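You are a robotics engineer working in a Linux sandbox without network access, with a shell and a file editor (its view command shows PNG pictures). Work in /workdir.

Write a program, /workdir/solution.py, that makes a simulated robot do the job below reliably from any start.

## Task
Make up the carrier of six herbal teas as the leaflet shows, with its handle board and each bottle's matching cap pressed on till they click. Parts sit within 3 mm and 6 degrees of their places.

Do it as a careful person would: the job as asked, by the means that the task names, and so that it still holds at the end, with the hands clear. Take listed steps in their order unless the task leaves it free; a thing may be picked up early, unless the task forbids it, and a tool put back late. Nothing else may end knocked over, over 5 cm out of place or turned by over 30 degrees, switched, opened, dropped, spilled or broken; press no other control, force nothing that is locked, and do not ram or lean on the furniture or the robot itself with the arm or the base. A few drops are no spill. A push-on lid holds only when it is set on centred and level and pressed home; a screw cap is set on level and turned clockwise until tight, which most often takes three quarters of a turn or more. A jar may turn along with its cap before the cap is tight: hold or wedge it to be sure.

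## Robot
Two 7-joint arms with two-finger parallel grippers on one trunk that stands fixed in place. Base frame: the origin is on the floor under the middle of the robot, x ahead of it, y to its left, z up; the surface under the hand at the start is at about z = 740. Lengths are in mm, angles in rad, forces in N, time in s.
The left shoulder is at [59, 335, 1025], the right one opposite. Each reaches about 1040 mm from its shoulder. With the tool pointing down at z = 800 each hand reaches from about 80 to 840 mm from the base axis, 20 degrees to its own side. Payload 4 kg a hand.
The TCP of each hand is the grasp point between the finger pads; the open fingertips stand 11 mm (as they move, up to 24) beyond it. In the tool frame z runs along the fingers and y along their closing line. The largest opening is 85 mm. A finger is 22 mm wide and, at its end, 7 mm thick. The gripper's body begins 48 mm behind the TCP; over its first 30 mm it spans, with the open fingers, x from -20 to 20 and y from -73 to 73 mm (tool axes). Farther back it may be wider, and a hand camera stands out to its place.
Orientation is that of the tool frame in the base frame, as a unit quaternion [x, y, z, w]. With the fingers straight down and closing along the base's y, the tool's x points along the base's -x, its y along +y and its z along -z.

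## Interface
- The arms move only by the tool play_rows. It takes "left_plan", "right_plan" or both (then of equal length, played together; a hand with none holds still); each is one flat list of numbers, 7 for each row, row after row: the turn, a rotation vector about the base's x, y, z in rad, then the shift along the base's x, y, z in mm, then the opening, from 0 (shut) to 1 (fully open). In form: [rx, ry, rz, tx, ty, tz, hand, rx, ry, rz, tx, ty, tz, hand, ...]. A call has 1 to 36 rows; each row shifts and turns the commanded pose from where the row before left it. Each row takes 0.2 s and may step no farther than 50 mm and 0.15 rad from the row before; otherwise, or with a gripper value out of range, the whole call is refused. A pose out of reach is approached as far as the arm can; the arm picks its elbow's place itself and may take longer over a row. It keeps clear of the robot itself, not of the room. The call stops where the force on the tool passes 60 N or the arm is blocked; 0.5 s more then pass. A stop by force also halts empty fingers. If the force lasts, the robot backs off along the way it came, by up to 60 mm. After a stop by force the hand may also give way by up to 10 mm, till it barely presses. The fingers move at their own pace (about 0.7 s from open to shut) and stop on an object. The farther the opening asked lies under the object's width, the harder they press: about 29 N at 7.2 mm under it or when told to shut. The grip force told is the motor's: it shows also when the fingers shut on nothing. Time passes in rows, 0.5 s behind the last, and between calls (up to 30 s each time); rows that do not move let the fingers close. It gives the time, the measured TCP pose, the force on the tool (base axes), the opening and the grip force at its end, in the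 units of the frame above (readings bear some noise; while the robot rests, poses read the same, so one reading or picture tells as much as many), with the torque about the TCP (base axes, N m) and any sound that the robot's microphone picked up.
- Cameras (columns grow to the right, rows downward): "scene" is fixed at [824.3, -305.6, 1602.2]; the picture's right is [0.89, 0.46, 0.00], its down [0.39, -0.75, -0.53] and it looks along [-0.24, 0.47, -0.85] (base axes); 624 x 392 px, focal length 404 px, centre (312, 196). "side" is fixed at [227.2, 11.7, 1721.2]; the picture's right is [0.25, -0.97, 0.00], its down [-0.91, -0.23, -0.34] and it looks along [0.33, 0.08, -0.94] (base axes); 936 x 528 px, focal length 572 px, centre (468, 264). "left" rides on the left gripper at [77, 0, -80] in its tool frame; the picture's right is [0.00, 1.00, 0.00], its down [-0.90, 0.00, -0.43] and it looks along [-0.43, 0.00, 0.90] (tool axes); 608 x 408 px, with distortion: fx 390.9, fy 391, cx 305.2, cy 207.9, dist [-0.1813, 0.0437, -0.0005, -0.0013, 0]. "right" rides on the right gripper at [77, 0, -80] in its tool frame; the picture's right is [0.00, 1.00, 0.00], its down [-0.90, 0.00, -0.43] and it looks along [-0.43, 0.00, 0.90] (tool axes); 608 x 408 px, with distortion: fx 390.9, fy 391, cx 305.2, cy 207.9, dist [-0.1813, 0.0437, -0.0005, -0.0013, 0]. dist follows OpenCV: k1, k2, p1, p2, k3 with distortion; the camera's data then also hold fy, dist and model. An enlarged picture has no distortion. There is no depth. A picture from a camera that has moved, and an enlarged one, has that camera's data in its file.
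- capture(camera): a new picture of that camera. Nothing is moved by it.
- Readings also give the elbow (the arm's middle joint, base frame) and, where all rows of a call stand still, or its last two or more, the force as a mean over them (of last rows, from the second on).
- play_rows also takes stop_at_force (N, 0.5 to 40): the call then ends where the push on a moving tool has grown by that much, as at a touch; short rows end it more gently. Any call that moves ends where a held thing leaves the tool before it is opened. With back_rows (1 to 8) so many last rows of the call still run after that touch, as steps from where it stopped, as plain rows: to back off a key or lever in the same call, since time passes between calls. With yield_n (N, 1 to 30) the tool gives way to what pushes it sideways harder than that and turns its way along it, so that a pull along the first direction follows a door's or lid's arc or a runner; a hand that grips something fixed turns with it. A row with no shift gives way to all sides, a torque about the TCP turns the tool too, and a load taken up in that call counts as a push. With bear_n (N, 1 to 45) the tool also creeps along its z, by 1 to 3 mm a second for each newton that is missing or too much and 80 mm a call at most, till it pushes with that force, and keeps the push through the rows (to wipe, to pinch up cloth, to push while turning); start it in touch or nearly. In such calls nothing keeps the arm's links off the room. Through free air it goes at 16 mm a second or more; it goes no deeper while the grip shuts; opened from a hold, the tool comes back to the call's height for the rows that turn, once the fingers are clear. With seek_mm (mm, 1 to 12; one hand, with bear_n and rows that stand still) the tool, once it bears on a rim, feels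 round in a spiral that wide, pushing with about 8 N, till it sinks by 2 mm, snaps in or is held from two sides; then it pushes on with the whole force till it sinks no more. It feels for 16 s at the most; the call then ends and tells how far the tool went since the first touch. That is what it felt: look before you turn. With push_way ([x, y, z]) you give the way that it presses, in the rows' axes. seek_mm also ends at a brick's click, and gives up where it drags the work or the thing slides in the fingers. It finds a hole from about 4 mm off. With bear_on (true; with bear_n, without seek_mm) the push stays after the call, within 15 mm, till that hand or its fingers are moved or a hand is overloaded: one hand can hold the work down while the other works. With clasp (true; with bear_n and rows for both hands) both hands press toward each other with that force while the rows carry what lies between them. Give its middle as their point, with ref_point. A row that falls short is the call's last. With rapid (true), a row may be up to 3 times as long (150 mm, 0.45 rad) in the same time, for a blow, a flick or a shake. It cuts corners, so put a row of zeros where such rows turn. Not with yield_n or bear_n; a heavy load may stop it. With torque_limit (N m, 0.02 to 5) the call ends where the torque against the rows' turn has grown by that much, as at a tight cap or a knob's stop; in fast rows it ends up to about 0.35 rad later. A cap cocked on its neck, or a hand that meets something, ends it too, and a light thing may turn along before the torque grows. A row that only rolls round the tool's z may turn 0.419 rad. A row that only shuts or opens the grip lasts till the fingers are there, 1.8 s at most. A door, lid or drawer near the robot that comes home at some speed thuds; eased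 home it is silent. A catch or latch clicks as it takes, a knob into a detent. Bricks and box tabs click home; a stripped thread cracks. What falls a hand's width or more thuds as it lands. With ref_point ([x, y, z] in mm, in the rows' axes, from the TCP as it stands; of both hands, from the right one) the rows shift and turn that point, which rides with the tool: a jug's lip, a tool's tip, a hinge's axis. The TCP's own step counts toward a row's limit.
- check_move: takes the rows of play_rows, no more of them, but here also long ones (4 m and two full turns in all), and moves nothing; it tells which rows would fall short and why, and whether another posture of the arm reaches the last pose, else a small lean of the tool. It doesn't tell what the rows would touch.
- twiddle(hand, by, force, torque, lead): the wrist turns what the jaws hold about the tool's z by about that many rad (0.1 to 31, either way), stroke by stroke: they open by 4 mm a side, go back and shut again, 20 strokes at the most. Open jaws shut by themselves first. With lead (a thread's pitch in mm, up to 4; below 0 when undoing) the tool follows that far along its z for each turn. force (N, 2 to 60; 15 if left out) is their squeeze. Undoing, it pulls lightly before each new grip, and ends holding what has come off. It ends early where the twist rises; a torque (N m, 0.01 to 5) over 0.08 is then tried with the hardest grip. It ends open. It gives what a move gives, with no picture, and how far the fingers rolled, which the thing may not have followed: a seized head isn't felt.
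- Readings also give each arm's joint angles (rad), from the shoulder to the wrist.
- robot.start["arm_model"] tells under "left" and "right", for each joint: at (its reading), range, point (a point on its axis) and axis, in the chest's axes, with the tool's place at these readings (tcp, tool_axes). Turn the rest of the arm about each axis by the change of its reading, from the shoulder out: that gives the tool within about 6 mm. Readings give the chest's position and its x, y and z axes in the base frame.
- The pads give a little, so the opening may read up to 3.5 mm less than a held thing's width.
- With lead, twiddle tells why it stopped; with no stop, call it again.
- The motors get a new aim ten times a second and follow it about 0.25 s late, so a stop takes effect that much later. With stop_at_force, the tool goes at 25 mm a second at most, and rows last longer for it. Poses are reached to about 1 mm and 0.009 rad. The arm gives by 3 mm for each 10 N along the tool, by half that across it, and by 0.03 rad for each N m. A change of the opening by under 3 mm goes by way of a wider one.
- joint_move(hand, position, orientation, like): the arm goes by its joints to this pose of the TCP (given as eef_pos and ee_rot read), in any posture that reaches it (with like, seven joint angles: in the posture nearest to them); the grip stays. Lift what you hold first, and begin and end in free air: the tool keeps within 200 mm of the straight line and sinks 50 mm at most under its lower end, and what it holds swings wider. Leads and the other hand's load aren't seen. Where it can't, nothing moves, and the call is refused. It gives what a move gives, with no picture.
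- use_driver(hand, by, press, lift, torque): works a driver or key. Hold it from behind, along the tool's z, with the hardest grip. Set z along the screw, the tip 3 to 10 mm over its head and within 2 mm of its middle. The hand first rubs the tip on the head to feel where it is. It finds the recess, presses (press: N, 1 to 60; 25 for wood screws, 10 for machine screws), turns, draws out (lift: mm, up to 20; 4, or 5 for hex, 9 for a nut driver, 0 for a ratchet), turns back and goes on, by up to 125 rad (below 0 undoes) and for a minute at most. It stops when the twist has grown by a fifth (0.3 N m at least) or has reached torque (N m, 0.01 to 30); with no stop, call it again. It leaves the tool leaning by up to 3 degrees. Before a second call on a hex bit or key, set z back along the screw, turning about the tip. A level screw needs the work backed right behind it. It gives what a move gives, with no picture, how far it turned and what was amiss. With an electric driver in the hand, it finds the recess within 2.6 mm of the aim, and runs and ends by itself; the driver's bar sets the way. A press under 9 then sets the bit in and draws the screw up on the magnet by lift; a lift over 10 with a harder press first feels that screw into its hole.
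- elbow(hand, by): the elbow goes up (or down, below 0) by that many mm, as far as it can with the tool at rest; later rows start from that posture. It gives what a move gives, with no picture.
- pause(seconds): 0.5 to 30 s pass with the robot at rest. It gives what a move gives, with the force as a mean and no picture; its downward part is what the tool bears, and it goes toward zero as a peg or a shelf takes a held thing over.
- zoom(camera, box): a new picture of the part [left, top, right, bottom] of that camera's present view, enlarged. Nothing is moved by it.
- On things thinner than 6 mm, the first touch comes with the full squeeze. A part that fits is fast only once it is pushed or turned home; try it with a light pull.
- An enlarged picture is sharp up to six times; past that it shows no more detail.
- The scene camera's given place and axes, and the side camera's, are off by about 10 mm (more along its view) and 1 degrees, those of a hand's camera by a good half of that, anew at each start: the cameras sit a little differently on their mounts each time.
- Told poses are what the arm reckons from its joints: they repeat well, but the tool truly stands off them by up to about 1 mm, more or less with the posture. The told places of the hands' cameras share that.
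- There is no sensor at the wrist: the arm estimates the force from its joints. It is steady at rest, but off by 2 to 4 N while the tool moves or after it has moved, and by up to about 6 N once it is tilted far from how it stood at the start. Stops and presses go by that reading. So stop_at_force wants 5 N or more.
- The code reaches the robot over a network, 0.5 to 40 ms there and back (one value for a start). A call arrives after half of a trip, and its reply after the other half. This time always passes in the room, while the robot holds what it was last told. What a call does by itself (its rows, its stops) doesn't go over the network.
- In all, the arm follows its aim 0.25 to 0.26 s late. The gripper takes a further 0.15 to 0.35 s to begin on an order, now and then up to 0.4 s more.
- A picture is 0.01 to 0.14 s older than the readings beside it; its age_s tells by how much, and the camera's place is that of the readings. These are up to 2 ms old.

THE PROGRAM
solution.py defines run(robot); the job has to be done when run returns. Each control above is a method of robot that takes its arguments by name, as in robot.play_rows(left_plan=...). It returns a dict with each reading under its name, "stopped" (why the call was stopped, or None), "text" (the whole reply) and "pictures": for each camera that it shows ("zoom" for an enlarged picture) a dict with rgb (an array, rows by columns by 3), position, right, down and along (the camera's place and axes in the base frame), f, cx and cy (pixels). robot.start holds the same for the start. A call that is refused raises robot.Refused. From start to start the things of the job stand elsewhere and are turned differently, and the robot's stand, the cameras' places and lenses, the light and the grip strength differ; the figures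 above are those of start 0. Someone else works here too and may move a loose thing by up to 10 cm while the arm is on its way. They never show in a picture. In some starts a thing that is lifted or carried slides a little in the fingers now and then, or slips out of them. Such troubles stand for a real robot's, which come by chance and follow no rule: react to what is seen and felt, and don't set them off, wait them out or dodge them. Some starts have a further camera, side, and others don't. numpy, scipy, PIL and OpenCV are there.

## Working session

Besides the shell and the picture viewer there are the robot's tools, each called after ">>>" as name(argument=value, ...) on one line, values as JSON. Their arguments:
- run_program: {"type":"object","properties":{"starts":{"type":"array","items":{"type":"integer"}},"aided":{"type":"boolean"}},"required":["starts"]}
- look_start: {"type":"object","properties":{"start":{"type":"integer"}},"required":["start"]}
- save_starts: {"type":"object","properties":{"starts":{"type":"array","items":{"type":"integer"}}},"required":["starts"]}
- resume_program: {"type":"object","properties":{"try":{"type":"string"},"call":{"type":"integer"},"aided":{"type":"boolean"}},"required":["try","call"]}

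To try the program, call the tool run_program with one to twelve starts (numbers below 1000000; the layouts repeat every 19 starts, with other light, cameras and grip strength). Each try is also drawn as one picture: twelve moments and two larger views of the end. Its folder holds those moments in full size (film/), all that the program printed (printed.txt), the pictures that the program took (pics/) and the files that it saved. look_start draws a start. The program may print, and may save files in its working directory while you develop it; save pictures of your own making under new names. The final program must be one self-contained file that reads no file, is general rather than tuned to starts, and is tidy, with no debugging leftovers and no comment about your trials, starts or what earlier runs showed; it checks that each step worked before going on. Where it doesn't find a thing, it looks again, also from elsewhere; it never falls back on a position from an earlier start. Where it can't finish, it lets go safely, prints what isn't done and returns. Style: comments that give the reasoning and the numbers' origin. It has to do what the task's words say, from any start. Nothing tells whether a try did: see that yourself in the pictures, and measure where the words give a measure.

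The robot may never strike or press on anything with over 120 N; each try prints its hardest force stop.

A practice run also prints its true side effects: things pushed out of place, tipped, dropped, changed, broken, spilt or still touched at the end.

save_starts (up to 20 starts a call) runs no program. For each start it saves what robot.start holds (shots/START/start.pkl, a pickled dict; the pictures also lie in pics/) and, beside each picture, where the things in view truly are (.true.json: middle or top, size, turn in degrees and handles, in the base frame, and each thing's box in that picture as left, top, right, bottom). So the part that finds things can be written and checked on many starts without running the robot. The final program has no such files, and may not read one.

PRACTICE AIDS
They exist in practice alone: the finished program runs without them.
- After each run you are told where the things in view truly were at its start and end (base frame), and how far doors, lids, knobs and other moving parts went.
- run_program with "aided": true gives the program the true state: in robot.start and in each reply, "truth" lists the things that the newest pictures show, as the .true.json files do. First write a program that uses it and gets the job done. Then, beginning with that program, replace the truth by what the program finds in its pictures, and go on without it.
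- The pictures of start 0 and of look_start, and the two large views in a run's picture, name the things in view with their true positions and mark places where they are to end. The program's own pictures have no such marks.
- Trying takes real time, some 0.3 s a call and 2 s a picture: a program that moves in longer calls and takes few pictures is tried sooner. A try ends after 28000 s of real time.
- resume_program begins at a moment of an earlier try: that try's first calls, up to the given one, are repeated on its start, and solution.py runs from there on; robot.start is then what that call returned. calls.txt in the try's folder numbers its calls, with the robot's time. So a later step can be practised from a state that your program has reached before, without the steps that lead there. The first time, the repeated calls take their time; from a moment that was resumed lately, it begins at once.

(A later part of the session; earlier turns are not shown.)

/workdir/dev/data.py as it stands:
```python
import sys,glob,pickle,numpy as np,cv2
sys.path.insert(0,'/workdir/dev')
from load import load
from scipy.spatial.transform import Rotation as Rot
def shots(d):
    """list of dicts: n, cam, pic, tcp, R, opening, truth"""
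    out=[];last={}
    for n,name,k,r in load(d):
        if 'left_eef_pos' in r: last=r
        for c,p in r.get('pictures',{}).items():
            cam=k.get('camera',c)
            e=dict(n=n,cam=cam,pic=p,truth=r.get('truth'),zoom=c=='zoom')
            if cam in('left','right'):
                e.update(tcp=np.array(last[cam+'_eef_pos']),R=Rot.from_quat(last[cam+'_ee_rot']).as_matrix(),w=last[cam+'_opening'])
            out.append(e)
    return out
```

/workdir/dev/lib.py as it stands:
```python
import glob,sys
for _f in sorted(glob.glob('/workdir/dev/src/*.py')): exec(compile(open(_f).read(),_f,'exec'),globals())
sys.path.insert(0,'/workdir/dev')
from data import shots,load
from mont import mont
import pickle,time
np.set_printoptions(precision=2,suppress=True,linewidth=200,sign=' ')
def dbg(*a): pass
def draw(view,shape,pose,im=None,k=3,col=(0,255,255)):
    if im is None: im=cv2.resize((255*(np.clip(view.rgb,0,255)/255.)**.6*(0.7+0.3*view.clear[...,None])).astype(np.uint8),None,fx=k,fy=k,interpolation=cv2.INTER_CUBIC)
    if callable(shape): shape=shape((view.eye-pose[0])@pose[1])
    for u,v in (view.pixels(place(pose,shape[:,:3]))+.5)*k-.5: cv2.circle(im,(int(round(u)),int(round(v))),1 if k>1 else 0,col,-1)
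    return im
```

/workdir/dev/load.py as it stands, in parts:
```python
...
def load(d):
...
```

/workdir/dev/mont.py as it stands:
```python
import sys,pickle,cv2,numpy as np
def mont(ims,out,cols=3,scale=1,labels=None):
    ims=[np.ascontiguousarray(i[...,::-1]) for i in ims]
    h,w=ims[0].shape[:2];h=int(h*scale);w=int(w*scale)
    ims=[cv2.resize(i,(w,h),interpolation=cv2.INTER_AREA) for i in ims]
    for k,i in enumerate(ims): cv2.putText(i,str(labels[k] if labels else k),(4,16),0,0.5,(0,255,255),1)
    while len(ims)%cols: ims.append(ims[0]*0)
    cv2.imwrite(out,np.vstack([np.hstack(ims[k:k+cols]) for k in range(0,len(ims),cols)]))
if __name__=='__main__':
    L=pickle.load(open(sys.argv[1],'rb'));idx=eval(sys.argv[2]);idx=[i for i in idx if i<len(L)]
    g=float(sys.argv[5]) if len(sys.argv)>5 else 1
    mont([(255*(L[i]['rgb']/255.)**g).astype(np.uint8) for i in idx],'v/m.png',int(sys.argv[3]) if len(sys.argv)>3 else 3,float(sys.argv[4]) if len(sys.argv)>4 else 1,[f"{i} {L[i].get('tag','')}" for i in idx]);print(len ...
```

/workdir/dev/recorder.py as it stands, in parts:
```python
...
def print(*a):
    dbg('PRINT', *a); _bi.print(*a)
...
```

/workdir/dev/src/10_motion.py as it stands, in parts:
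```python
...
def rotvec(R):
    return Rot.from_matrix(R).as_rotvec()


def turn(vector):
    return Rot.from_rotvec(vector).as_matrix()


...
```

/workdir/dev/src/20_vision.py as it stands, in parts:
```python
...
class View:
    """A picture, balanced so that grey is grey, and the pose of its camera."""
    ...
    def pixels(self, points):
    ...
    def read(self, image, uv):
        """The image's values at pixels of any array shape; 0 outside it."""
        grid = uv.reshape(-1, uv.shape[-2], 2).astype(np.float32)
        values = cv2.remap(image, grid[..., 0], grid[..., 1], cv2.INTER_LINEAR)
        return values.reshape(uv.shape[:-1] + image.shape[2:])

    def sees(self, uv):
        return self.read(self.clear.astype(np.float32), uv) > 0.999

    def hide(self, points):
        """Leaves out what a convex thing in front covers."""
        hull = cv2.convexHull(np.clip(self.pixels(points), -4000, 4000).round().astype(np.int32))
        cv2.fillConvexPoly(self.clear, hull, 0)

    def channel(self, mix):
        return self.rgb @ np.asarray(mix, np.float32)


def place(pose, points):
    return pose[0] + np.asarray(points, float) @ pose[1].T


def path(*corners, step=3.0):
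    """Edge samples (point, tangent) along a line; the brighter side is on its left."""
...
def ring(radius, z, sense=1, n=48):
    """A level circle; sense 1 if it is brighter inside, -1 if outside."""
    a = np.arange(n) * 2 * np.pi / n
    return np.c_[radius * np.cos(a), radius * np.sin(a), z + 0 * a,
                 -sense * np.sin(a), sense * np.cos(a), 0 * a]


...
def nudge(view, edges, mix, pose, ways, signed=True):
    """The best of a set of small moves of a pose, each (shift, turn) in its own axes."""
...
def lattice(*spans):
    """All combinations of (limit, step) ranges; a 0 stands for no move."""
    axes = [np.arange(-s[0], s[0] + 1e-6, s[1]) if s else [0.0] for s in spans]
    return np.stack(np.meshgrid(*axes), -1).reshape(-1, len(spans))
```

View /workdir/v/m.png

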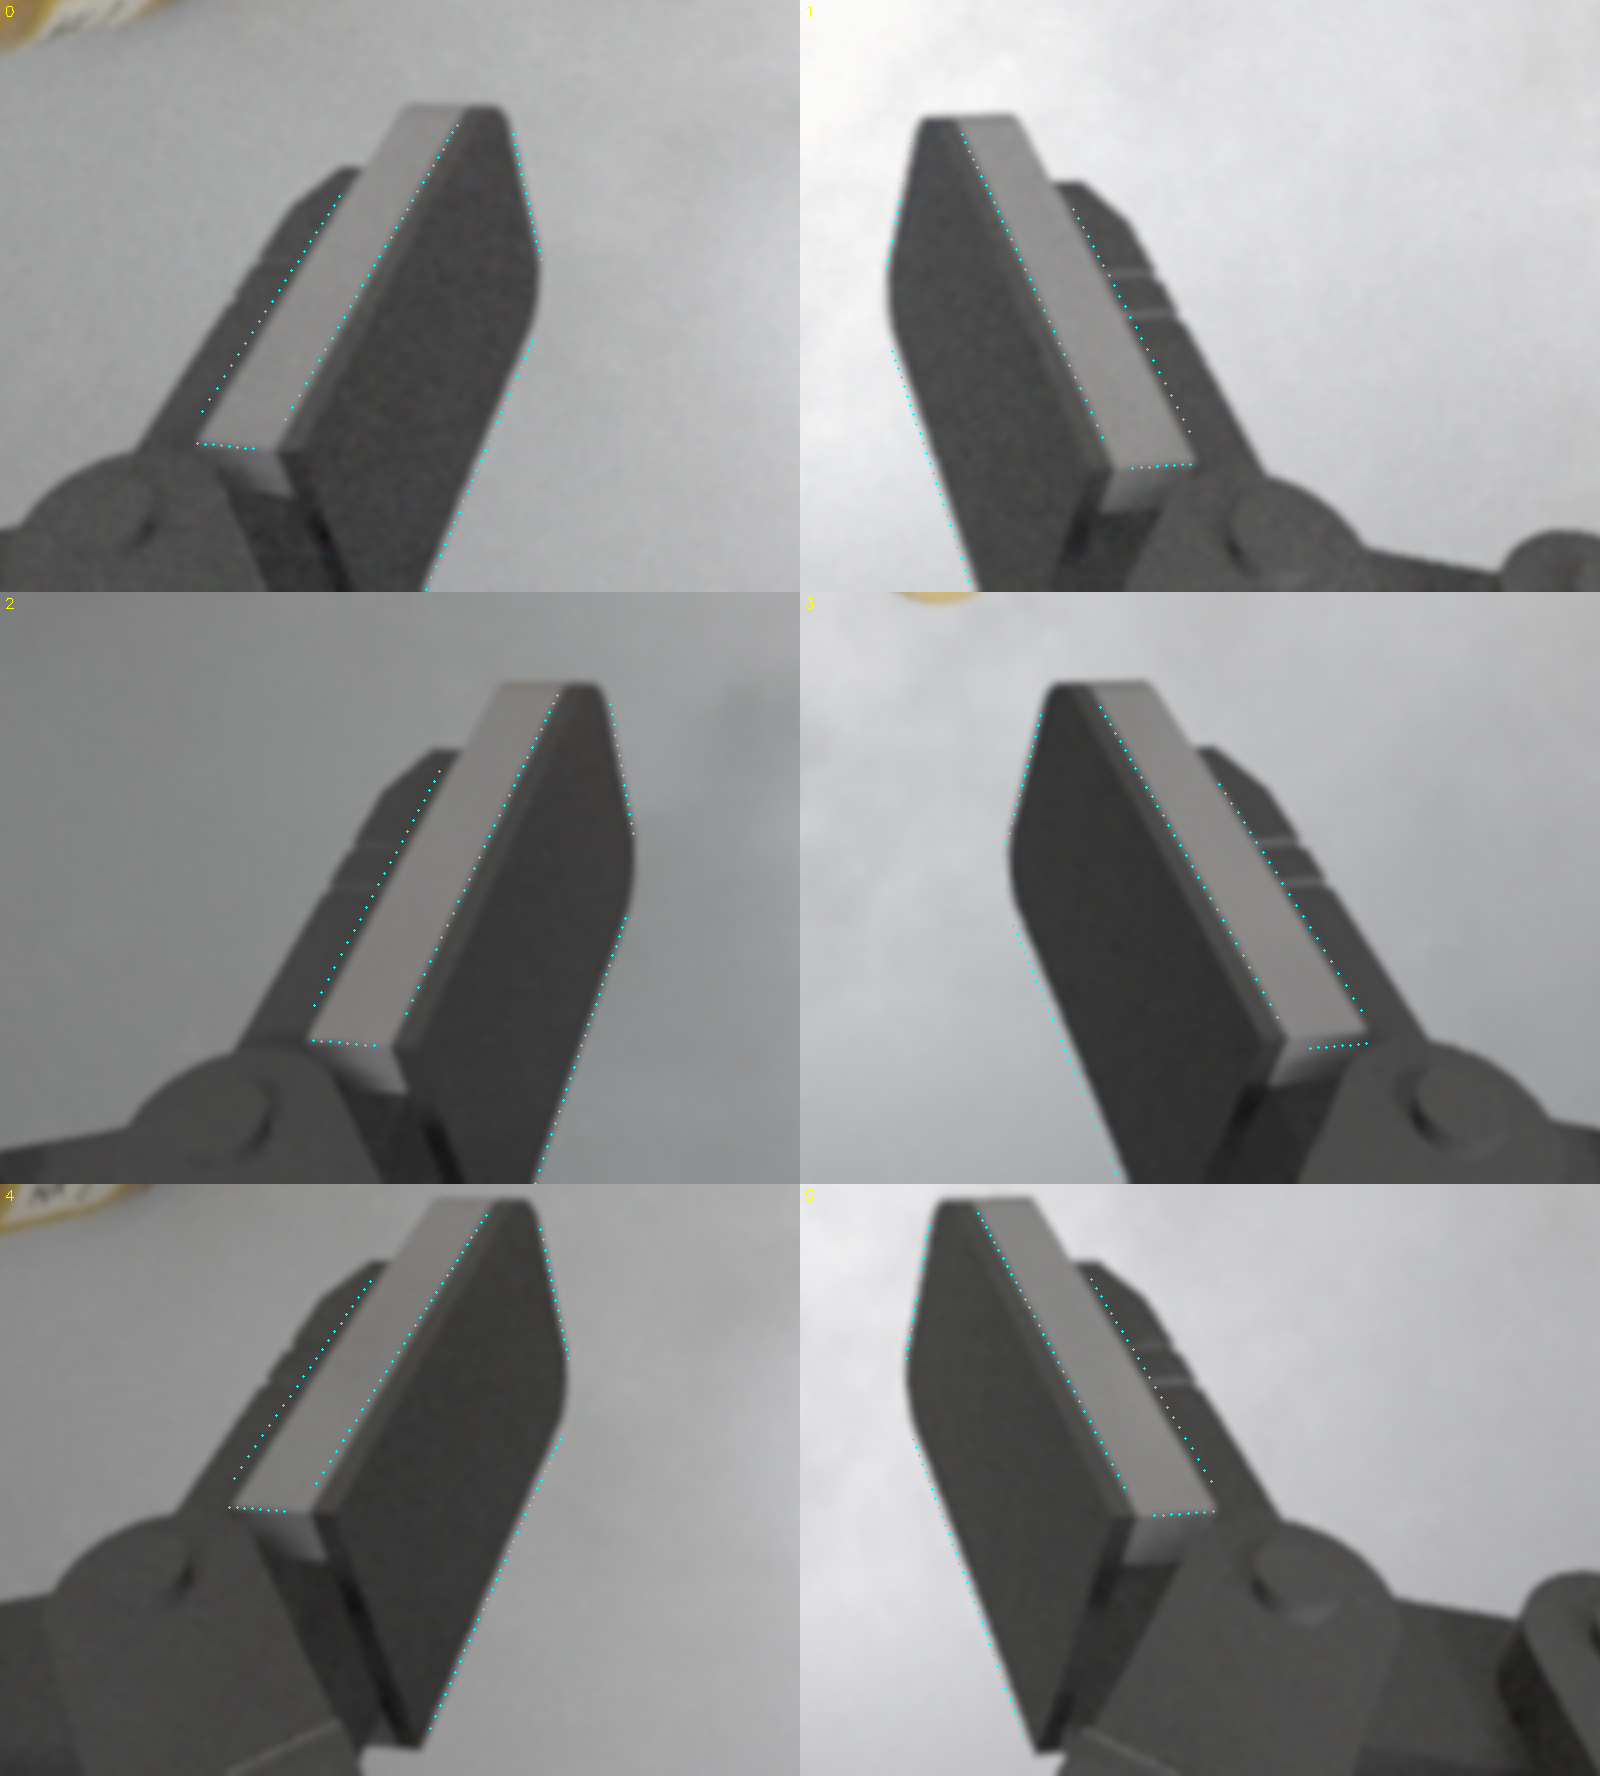

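```bash
cd /workdir && cat > dev/cal_off.py <<'E'
import sys;sys.path.insert(0,'dev')
from lib import *
from scipy.optimize import least_squares
M=np.array([[0,1,0],[-.9026,0,-.4305],[-.4305,0,.9026]]).T
def fingers(w,g):
    t1,t2,zr,zt,xh,xl,y0=g;y=w/2+y0;dz=np.sqrt(57.15**2-(w/2-5)**2)-43.04
    def ln(a,b,n):
        a,b=np.array(a,float),np.array(b,float);t=(np.arange(n)+.5)/n
        return np.c_[a+(b-a)*t[:,None],np.tile((b-a)/np.linalg.norm(b-a),(n,1))]
    one=[ln((xh,y+t1,zr+2),(xh,y+t1,6),30),ln((xh,y+t2,-3),(xh,y+t2,zr+2),22),
         ln((xh,y+t2-.7,zr),(xh,y+t1+1.5,zr),6),ln((6.5,y,zt),(-6.5,y,zt),14),ln((-xl,y,5),(-xl,y,zr+2),30)]
    a=np.vstack(one);a[:,2]+=dz;a[:,3:]*=-1
    return np.vstack([a,a*[1,-1,1,-1,1,-1]])
g0=[1.7,6.6,-27,10.5,11,11,0]
MIX={'yellow':[.6,.4,-1],'red':[1,-.5,-.5],'green':[-1,1,0]}
def edgepts(v,shape,pose,mix,wide=3):
    im=v.channel(mix);P=place(pose,shape[:,:3]);uv=v.pixels(P);al=v.pixels(P+.2*shape[:,3:]@pose[1].T)-uv;al/=np.linalg.norm(al,axis=1,keepdims=True);left=np.c_[al[:,1],-al[:,0]]
    s=np.arange(-wide-1.5,wide+1.6,.5);pr=sum(v.read(im,uv[:,None]+left[:,None]*s[:,None]+k*al[:,None]) for k in(-1,0,1))/3
    r=pr[:,2:]-pr[:,:-2];s=s[1:-1];b=np.argmax(r[:,1:-1],1)+1;i=np.arange(len(b));A,B,C=r[i,b-1],r[i,b],r[i,b+1]
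    gap=s[b]+.25*np.clip((A-C)/np.minimum(A-2*B+C,-1e-6),-2,2)
    return uv+left*gap[:,None],left,(B>2)&v.sees(uv+4*left)&v.sees(uv-4*left)
if __name__=='__main__':
  out=[]
  for d in sorted(glob.glob('runs/008_*')):
    S=shots(d);T=S[0]['truth']
    for cam in('left','right'):
        V=[s for s in S if s['cam']==cam];fo=[];ob=[];fixes=[]
        white=View(V[0]['pic']).white
        for s in V:
            v=s['v']=View(s['pic'],white);R=v.axes@M.T;pose=s['pose']=(v.eye-R@[77,0,-80],R);F=fingers(s['w'],g0)
            if not fixes: p=nudge(v,F[::4],GREY,pose,lattice((15,1.5),(15,1.5),(15,3),0,0,0))
            else: p=(place(pose,fixes[0][:3]),R@turn(fixes[0][3:]))
            p,q=fit([v],F,GREY,p,[5,5,5,.02,.02,.02],2);fixes.append(np.r_[(p[0]-pose[0])@R,rotvec(R.T@p[1])])
            fo.append((s['w'],)+edgepts(v,F,p,GREY))
        fx=np.median(fixes,0)
        # camera in tool frame
        Rc=turn(fx[3:]).T;eye_t=Rc@(np.array([77,0,-80])-fx[:3]);ax_t=Rc@M
        for s in V:
            v=s['v'];v.eye=place(s['pose'],eye_t);v.axes=s['pose'][1]@ax_t
            for sg in(1,-1): v.hide(place(s['pose'],[(x,sg*(s['w']/2+y),z) for x in(-13,13) for y,z in((-2,24),(14,24),(-2,-30),(45,-20),(45,-50))]))
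            for t in T:
                if 'cap' in t['name']: z=755;E=ring(19,0);mix=MIX[t['name'].split()[0]]
                elif 'tea' in t['name']: z=864;E=ring(14,0,-1);mix=BLUE
                else: continue
                c=np.array(t['centre'][:2]+[z])
                if not v.sees(v.pixels(c+E[:,:3]*1.2)).all(): continue
                p=nudge(v,E,mix,(c,np.eye(3)),lattice((8,1),(8,1),0,0,0,0))
                p,q=fit([v],E,mix,p,[5,5,20,0,0,0],2)
                if q>.85: ob.append((s['n'],s['pose'],c,v.pixels(p[0]),np.linalg.norm(p[0]-v.eye)))
        out.append(dict(d=d,cam=cam,fo=fo,ob=ob,eye=eye_t,rv=rotvec(Rc),lens={k:v for k,v in V[0]['pic'].items() if k!='rgb'}))
        print(d,cam,len(ob),fx[:3],np.degrees(fx[3:]),np.std(fixes,0)[:3],np.degrees(np.std(fixes,0)[3:]))
  pickle.dump(out,open('/tmp/cal.pkl','wb'))
E
python dev/cal_off.py
```

```text
runs/008_start22 left 36 [-4.85 -4.16  5.55] [-0.06 -0.27  0.46] [ 0.1   0.04  0.16] [ 0.09  0.12  0.13]
runs/008_start22 right 16 [ 3.1  -0.14 -4.28] [ 0.73 -0.29  0.  ] [ 0.03  0.05  0.39] [ 0.1   0.24  0.15]
runs/008_start23 left 36 [-1.47  4.91  3.48] [-0.32  0.25 -0.02] [ 0.07  0.03  0.2 ] [ 0.05  0.13  0.09]
runs/008_start23 right 18 [-0.77 -2.98  3.87] [ 0.27 -0.34  0.37] [ 0.1   0.02  0.44] [ 0.02  0.24  0.06]
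runs/008_start25 left 40 [ 0.92 -2.36 10.09] [-0.2  -0.47 -0.2 ] [ 0.2   0.04  0.26] [ 0.1   0.19  0.13]
runs/008_start25 right 18 [ 8.61  1.45 -1.34] [ 0.91 -0.27  0.34] [ 0.15  0.06  0.1 ] [ 0.14  0.14  0.17]
runs/008_start27 left 43 [-2.33  0.92  4.  ] [-0.24 -0.75  0.34] [ 0.06  0.02  0.22] [ 0.05  0.17  0.06]
runs/008_start27 right 13 [-5.52 -5.03  4.65] [ 0.27 -0.46  0.29] [ 0.05  0.04  0.39] [ 0.1   0.37  0.16]
runs/008_start28 left 43 [ 0.53 -4.71 -3.5 ] [ 0.05  0.08  0.35] [ 0.1   0.02  0.31] [ 0.05  0.13  0.09]
runs/008_start28 right 20 [  5.34   2.14 -17.25] [-0.34 -0.56 -0.6 ] [ 0.07  0.09  0.32] [ 0.14  0.15  0.25]
runs/008_start29 left 49 [ 4.97 -5.95  3.81] [-0.12 -0.92  0.41] [ 0.09  0.03  0.16] [ 0.06  0.08  0.05]
runs/008_start29 right 23 [ 1.3  -2.64 -1.46] [ 0.13 -0.32  0.27] [ 0.06  0.02  0.27] [ 0.05  0.21  0.07]
runs/008_start30 left 34 [ 2.04 -1.51 -3.99] [ 0.55  0.22  0.45] [ 0.13  0.03  0.39] [ 0.04  0.22  0.06]
runs/008_start30 right 13 [ 0.48 -5.35  2.91] [-0.01  0.3   0.77] [ 0.14  0.02  0.58] [ 0.04  0.37  0.11]
runs/008_start33 left 32 [-4.96  1.93 11.96] [-0.02 -0.83  0.61] [ 0.12  0.03  0.14] [ 0.05  0.2   0.07]
runs/008_start33 right 15 [  5.91  -1.2  -15.39] [ 0.17  0.32 -0.03] [ 0.04  0.05  0.25] [ 0.1   0.26  0.17]
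runs/008_start35 left 36 [  4.95   5.41 -12.59] [ 0.1  -0.53  0.15] [ 0.16  0.17  0.13] [ 0.29  0.13  0.52]
runs/008_start35 right 10 [ 5.25  7.93  8.64] [-0.34  0.11  0.05] [ 0.14  0.06  0.11] [ 0.22  0.18  0.25]
runs/008_start36 left 35 [ 1.97 -7.07  0.18] [-0.8  -0.11 -0.29] [ 0.14  0.03  0.18] [ 0.09  0.11  0.12]
runs/008_start36 right 15 [-1.28  1.33  0.96] [ 0.28 -1.   -0.28] [ 0.13  0.09  0.46] [ 0.15  0.27  0.27]
```

```bash
cd /workdir && cat > dev/cal_off2.py <<'E'
import sys;sys.path.insert(0,'dev')
from cal_off import *
C=pickle.load(open('/tmp/cal.pkl','rb'))
def cam(c,x,pose=(np.zeros(3),np.eye(3))):
    v=View.__new__(View);v.lens=c['lens'];v.eye=place(pose,x[:3]);v.axes=pose[1]@turn(x[3:])@M;return v
def rf(c,x,g):
    v=cam(c,x);out=[]
    for w,uv,left,ok in c['fo']:
        if w<84: continue
        r=((v.pixels(fingers(w,g)[:,:3])-uv)*left).sum(1);out.append(np.where(ok,r,np.nan))
    return np.nan_to_num(np.nanmedian(out,0))
def ro(c,x):
    return np.array([(cam(c,x,pose).pixels(P)-uv)*dist/391 for n,pose,P,uv,dist in c['ob']])
import warnings;warnings.simplefilter('ignore')
X=[np.r_[c['eye'],c['rv']] for c in C];g=np.array(g0)
for it in range(6):
    # Gauss-Newton with Schur by dense build
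    rows=[];res=[]
    for k,c in enumerate(C):
        f=lambda x,g:np.r_[rf(c,x,g)/.4,ro(c,x).ravel()/.8]
        r=f(X[k],g);J=np.zeros((len(r),6*len(C)+7))
        for j in range(6):
            e=np.zeros(6);e[j]=1e-4;J[:,6*k+j]=(f(X[k]+e,g)-r)/1e-4
        for j in range(7):
            e=np.zeros(7);e[j]=1e-4;J[:,-7+j]=(f(X[k],g+e)-r)/1e-4
        w=1/np.sqrt(1+(r/2)**2);rows.append(J*w[:,None]);res.append(r*w)
    J=np.zeros((7,6*len(C)+7));J[:,-7:]=np.diag(1/np.array([2,2,2,2,.5,.5,.5]));rows.append(J);res.append(J[:,-7:]@(g-g0))
    dx=-np.linalg.lstsq(np.vstack(rows),np.hstack(res),rcond=None)[0]
    X=[x+dx[6*k:6*k+6] for k,x in enumerate(X)];g=g+dx[-7:]
print('g',g)
for c,x in zip(C,X):
    a=least_squares(lambda y:rf(c,y,g),x,loss='soft_l1',f_scale=.3).x
    b=least_squares(lambda y:ro(c,y).ravel(),x,loss='soft_l1',f_scale=1).x
    print(c['d'][-2:],c['cam'][0],'fing rms %.2f obj rms %.2f max %.1f'%(rf(c,x,g).std(),np.sqrt((ro(c,x)**2).mean()),np.abs(ro(c,x)).max()),'| fingers only',a[:3]-x[:3],np.degrees(a[3:]-x[3:]),'%.2f'%np.sqrt((ro(c,a)**2).mean()),'| obj only',b[:3]-x[:3],np.degrees(b[3:]-x[3:]),'%.2f'%np.sqrt((ro(c,b)**2).mean()))
print(np.mean([rf(c,x,g) for c,x in zip(C,X)],0)[::3])
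pickle.dump((g,{(c['d'],c['cam']):x for c,x in zip(C,X)}),open('dev/cal_true.pkl','wb'))
E
python dev/cal_off2.py
```

```text
g [  1.51   6.65 -26.96  10.82  10.72  11.39   0.46]
22 l fing rms 0.07 obj rms 0.57 max 1.6 | fingers only [-0.04  0.16 -0.02] [ 0.05  0.02  0.05] 0.65 | obj only [ 0.06  0.03 -0.25] [-0.02  0.01  0.01] 0.55
22 r fing rms 0.09 obj rms 1.31 max 2.5 | fingers only [-0.08  0.27 -0.08] [ 0.07  0.07  0.1 ] 1.45 | obj only [-0.91  2.4   1.81] [ 0.28 -0.02  0.13] 1.18
23 l fing rms 0.07 obj rms 0.74 max 2.7 | fingers only [ 0.1   0.12  0.07] [ 0.03 -0.08  0.05] 0.81 | obj only [ 0.03  0.38  1.06] [ 0.08 -0.07 -0.02] 0.66
23 r fing rms 0.10 obj rms 0.61 max 1.4 | fingers only [-0.    0.09  0.  ] [ 0.02  0.    0.03] 0.64 | obj only [ 0.67  2.89  0.26] [ 0.37 -0.09  0.1 ] 0.58
25 l fing rms 0.09 obj rms 0.56 max 1.8 | fingers only [-0.12 -0.01 -0.09] [ 0.01  0.09 -0.02] 0.65 | obj only [-0.71  0.26 -0.21] [ 0.    0.11  0.07] 0.53
25 r fing rms 0.07 obj rms 0.49 max 1.1 | fingers only [-0.04  0.04 -0.03] [ 0.02  0.03  0.01] 0.52 | obj only [ 0.28  1.25 -0.35] [ 0.13 -0.02  0.12] 0.45
27 l fing rms 0.09 obj rms 0.87 max 2.3 | fingers only [ 0.15  0.29  0.12] [ 0.09 -0.12  0.1 ] 1.05 | obj only [ 1.12  1.71  0.79] [ 0.2  -0.21  0.12] 0.74
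27 r fing rms 0.07 obj rms 1.27 max 2.5 | fingers only [-0.14  0.02 -0.13] [ 0.01  0.11  0.  ] 1.41 | obj only [ 5.57 -7.67  2.48] [-1.08 -0.85 -0.13] 1.15
28 l fing rms 0.06 obj rms 0.52 max 1.3 | fingers only [ 0.06 -0.04  0.05] [-0.01 -0.05 -0.01] 0.56 | obj only [ 0.41 -0.43  0.66] [-0.05 -0.1  -0.03] 0.47
28 r fing rms 0.05 obj rms 0.53 max 1.3 | fingers only [-0.05  0.12 -0.07] [ 0.04  0.06  0.05] 0.64 | obj only [-1.06  1.8  -1.3 ] [ 0.22  0.22  0.11] 0.46
29 l fing rms 0.08 obj rms 0.85 max 2.7 | fingers only [-0.06  0.   -0.04] [ 0.01  0.05 -0.01] 0.91 | obj only [-0.48 -0.18 -0.54] [-0.05  0.1   0.04] 0.85
29 r fing rms 0.07 obj rms 0.96 max 2.3 | fingers only [-0.06  0.07 -0.05] [ 0.03  0.05  0.02] 1.01 | obj only [-0.07  3.2   2.  ] [ 0.35 -0.15  0.31] 0.76
30 l fing rms 0.09 obj rms 0.58 max 1.9 | fingers only [ 0.06 -0.2   0.06] [-0.05 -0.05 -0.08] 0.70 | obj only [ 0.46 -0.9   0.1 ] [-0.12 -0.07 -0.02] 0.53
30 r fing rms 0.09 obj rms 0.73 max 1.4 | fingers only [-0.05  0.1  -0.03] [ 0.03  0.04  0.03] 0.78 | obj only [ 5.12  0.38  1.15] [-0.04 -0.79  0.12] 0.57
33 l fing rms 0.12 obj rms 1.29 max 4.2 | fingers only [ 0.46  0.21  0.36] [ 0.07 -0.33  0.05] 1.72 | obj only [ 2.76  0.58  0.84] [ 0.03 -0.41  0.07] 1.21
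33 r fing rms 0.04 obj rms 0.45 max 0.8 | fingers only [-0.   -0.04 -0.  ] [-0.    0.01 -0.02] 0.47 | obj only [ 0.67 -0.31 -0.65] [-0.08 -0.06  0.06] 0.34
35 l fing rms 0.08 obj rms 0.73 max 2.4 | fingers only [-0.09  0.01 -0.11] [ 0.01  0.09  0.  ] 0.77 | obj only [-1.08 -0.17 -0.81] [-0.06  0.21  0.03] 0.68
35 r fing rms 0.12 obj rms 0.64 max 1.3 | fingers only [-0.33  0.14 -0.26] [ 0.04  0.26  0.05] 1.42 | obj only [ 0.23 -4.18  0.62] [-0.64 -0.14 -0.19] 0.50
36 l fing rms 0.07 obj rms 0.59 max 1.9 | fingers only [-0.03  0.27  0.03] [ 0.07 -0.    0.1 ] 0.72 | obj only [-0.04  0.91 -0.5 ] [ 0.13  0.04  0.02] 0.54
36 r fing rms 0.08 obj rms 0.86 max 1.9 | fingers only [-0.11 -0.04 -0.1 ] [-0.01  0.09 -0.01] 0.97 | obj only [-1.03  4.47 -0.55] [ 0.6   0.15  0.15] 0.75
[ 0.01  0.01  0.02 -0.    0.02  0.02  0.02  0.03  0.04  0.05  0.03  0.02  0.02  0.02  0.    0.02 -0.02  0.    0.05  0.04  0.01  0.01  0.01  0.02  0.05  0.04  0.03  0.03  0.02 -0.    0.02  0.01  0.
  0.01 -0.08 -0.05 -0.05 -0.05 -0.01 -0.   -0.03 -0.01  0.01  0.02 -0.03 -0.03 -0.02  0.   -0.02 -0.01 -0.01  0.01 -0.08 -0.02 -0.01  0.01 -0.03 -0.03 -0.01 -0.02 -0.03 -0.01 -0.01 -0.03 -0.03 -0.02
 -0.    0.02]
```

```bash
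cd /workdir
cat > /tmp/a.py <<'E'
import sys;sys.path.insert(0,'dev')
from lib import *
L=pickle.load(open('runs/004_start0/log.pkl','rb'))
print([(i,p['tag']) for i,p in enumerate(L)])
idx=[]
for tag,ks in (('dgrip',[0]),('dover',[0,1]),('hheld',[0]),('hover',[0]),('bgrip',[0]),('bover',[0,3,5]),('cgrip',[0]),('cover',[0]),('cdone',[3])):
    a=[i for i,p in enumerate(L) if p['tag']==tag];idx+=[a[k] for k in ks]
mont([(255*(L[i]['rgb']/255.)**.7).astype(np.uint8) for i in idx],'v/m.png',3,1,[f"{i} {L[i]['tag']}" for i in idx])
E
python /tmp/a.py
```

```text
[(0, 'dpre'), (1, 'dgrip'), (2, 'dover'), (3, 'dpre'), (4, 'dgrip'), (5, 'dover'), (6, 'bpre'), (7, 'bgrip'), (8, 'bover'), (9, 'bpre'), (10, 'bgrip'), (11, 'bover'), (12, 'bpre'), (13, 'bgrip'), (14, 'bover'), (15, 'bpre'), (16, 'bgrip'), (17, 'bover'), (18, 'bpre'), (19, 'bgrip'), (20, 'bover'), (21, 'bpre'), (22, 'bgrip'), (23, 'bover'), (24, 'cpre'), (25, 'cgrip'), (26, 'cover'), (27, 'cdone'), (28, 'cpre'), (29, 'cgrip'), (30, 'cover'), (31, 'cdone'), (32, 'cpre'), (33, 'cgrip'), (34, 'cover'), (35, 'cdone'), (36, 'cpre'), (37, 'cgrip'), (38, 'cover'), (39, 'cdone'), (40, 'cpre'), (41, 'cgrip'), (42, 'cover'), (43, 'cdone'), (44, 'cpre'), (45, 'cgrip'), (46, 'cover'), (47, 'cdone'), (48, 'hpre'), (49, 'hgrip'), (50, 'hheld'), (51, 'hover')]
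```

View /workdir/v/m.png

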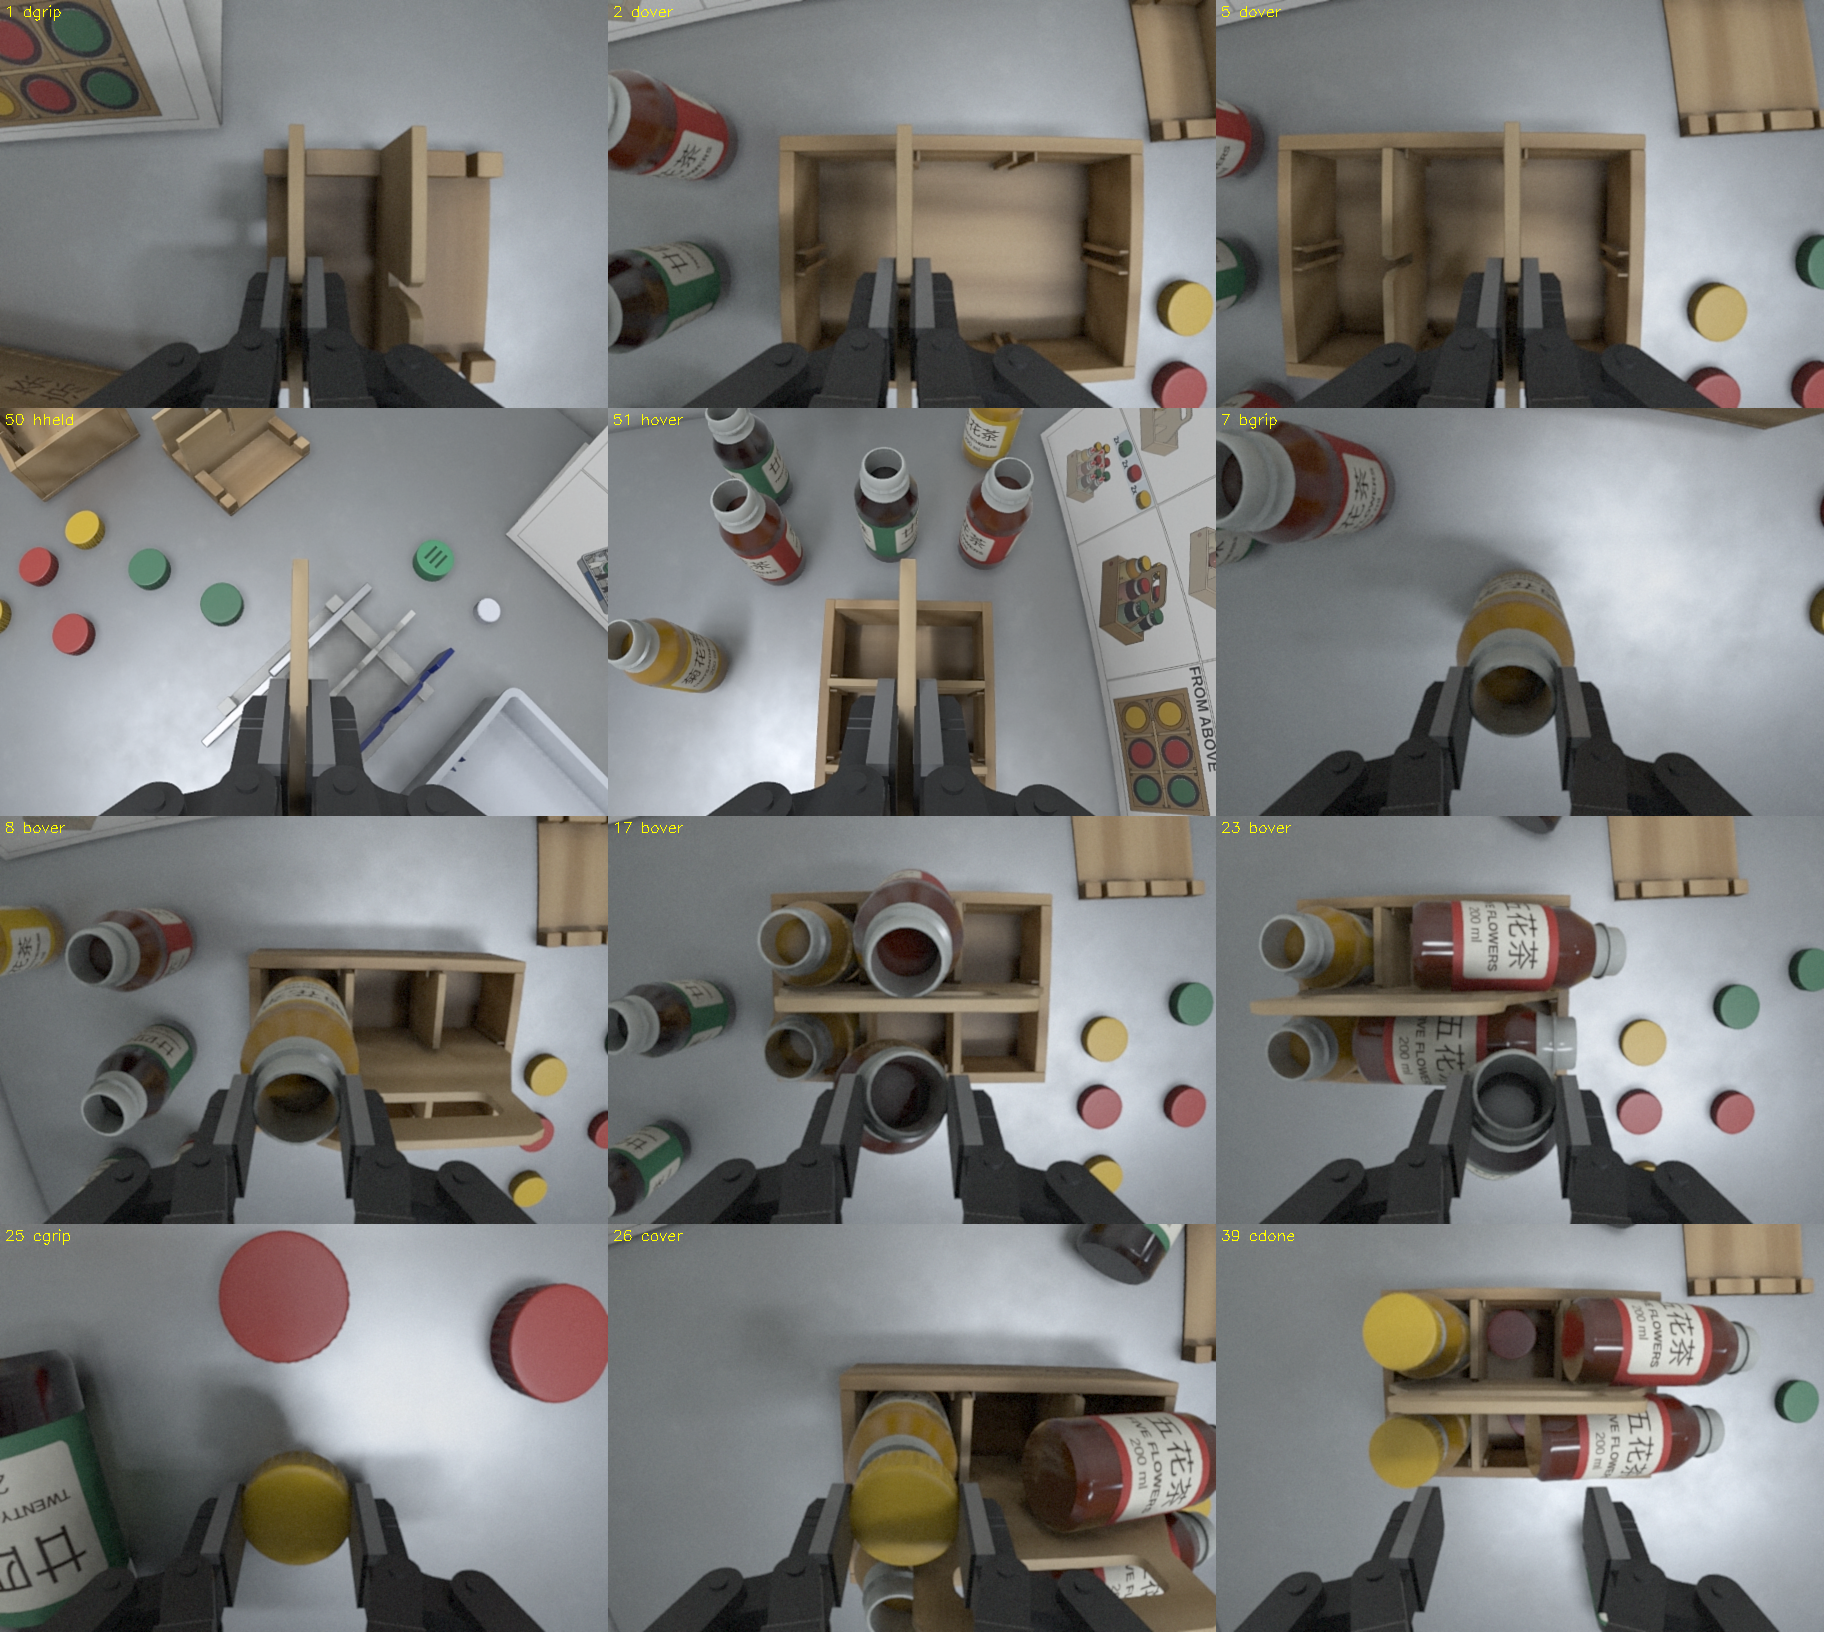

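```bash
cd /workdir && cat > /tmp/a.py <<'E'
import sys;sys.path.insert(0,'dev')
from lib import *
from rect import rect
L=pickle.load(open('runs/003_start0/log.pkl','rb'))
print([(i,p['tag'],int(p['f']),p['position'].round(),p['along'].round(2)) for i,p in enumerate(L)])
mont([p['rgb'] for p in L],'v/m.png',6,.4,[f"{i} {p['tag']}" for i,p in enumerate(L)])
E
python /tmp/a.py
```

```text
[(0, 'a', 390, array([  542.,   200.,  1132.]), array([-0.27, -0.  , -0.96])), (1, 'ctop', 390, array([  634.,   125.,  1060.]), array([-0.01,  0.  , -1.  ])), (2, 'ctop', 650, array([  634.,   125.,  1060.]), array([-0.01,  0.  , -1.  ])), (3, 'ribtop', 2262, array([  634.,   125.,  1060.]), array([-0.01,  0.  , -1.  ])), (4, 'ribtop2', 2202, array([  634.,   125.,  1060.]), array([-0.01,  0.  , -1.  ])), (5, 'ribfront', 1526, array([ 542.,  162.,  995.]), array([ 0.57, -0.05, -0.82])), (6, 'ribfront2', 1518, array([ 638.,  186.,  994.]), array([-0.05, -0.57, -0.82])), (7, 'rack', 390, array([  749.,   135.,  1022.]), array([ 0.  , -0.64, -0.77])), (8, 'div', 1235, array([  749.,   135.,  1022.]), array([ 0.  , -0.64, -0.77])), (9, 'fingers', 390, array([ 527.,  100.,  980.]), array([-0.43,  0.  , -0.9 ])), (10, 'fingers', 390, array([ 450.,   22.,  980.]), array([-0.  ,  0.43, -0.9 ])), (11, 'handle', 390, array([ 691., -328., 1018.]), array([ 0.2 ,  0.73, -0.65])), (12, 'handle', 582, array([ 691., -328., 1018.]), array([ 0.2 ,  0.73, -0.65])), (13, 'handlefoot', 1296, array([ 691., -328., 1018.]), array([ 0.2 ,  0.73, -0.65])), (14, 'bottle', 1109, array([ 366., -108., 1040.]), array([ 0.21,  0.79, -0.58])), (15, 'neck', 2329, array([ 366., -108., 1040.]), array([ 0.21,  0.79, -0.58])), (16, 'cap', 1705, array([ 366., -108., 1039.]), array([ 0.21,  0.79, -0.58])), (17, 'gripside', 390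, array([ 451., -292., 1136.]), array([ 0.  ,  0.94, -0.35])), (18, 'gripside', 841, array([ 451., -292., 1136.]), array([ 0.  ,  0.94, -0.35])), (19, 'gripfront', 1074, array([ 451., -293., 1136.]), array([ 0.  ,  0.94, -0.35])), (20, 'gripfront50', 1074, array([ 451., -293., 1136.]), array([ 0.  ,  0.94, -0.35]))]
```

View /workdir/v/m.png

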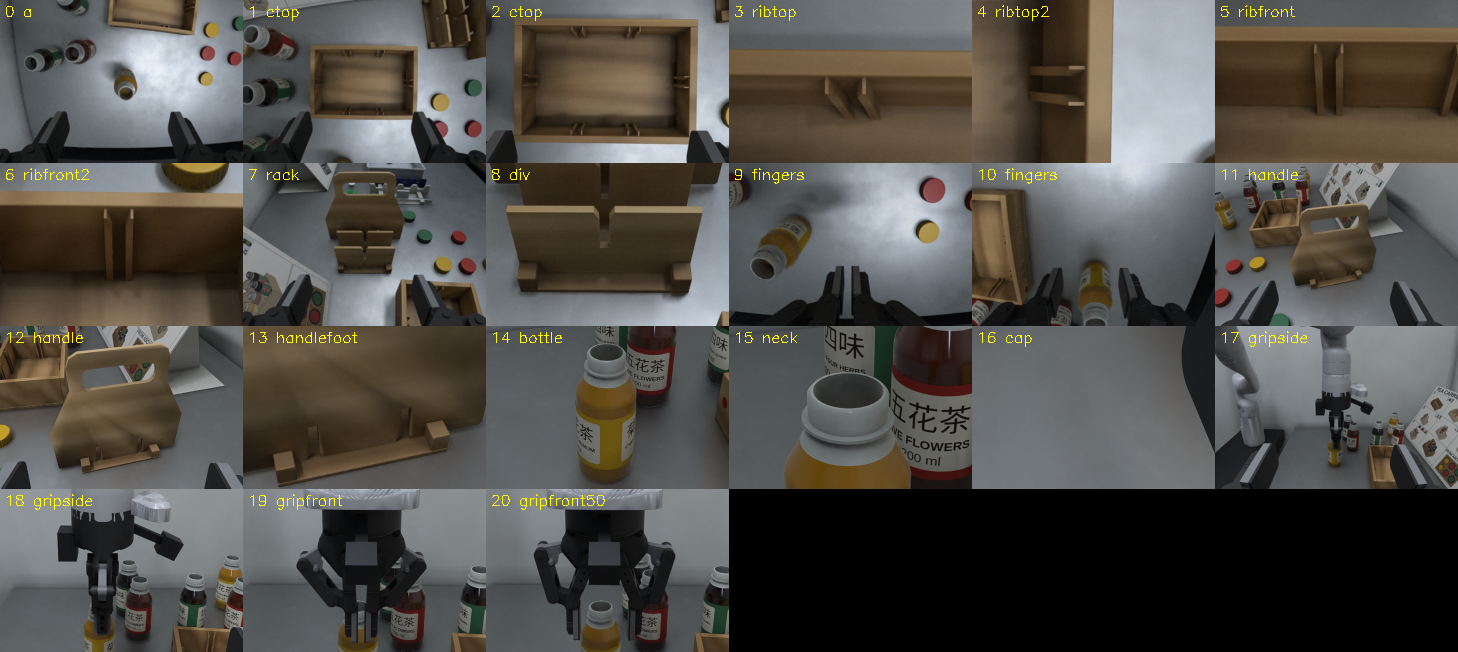

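```bash
cd /workdir && cat > /tmp/a.py <<'E'
import sys;sys.path.insert(0,'dev')
from lib import *
L=pickle.load(open('runs/003_start0/log.pkl','rb'))
import json
T=json.load(open(glob.glob('shots/0/**/*scene.true.json',recursive=True)[0]));T=T if isinstance(T,list) else T['things']
c=min((np.array(t['centre']) for t in T if 'yellow tea' in t['name']),key=lambda c:c[0])
v=View(L[14],np.ones(3));pose=(np.r_[c[:2],740],np.eye(3))
E=ring(14,124,-1)
p=nudge(v,E,BLUE,pose,lattice((20,1),(20,1),0,0,0,0));p,q=fit([v],E,BLUE,p,[5,5,.1,0,0,0]);print(p[0],q,pose[0])
rings=[(14,124),(15.6,124),(15.6,112),(18.5,112),(18.5,110),(16.5,106),(22,98),(25.3,88),(25.5,80),(25.5,72),(25.5,20),(25.5,4),(22,0)]
ims=[]
for k in (14,15):
    v=View(L[k],np.ones(3));im=None
    for r,z in rings: im=draw(v,ring(r,z,1,60),p,im,k=3)
    ims.append(im[:,500:1400] if k==14 else im[:,450:1350])
mont(ims,'v/m.png',2,1)
E
python /tmp/a.py
```

```text
[ 442.84  180.76  740.  ] 0.4166666666666667 [ 445.  190.  740.]
```

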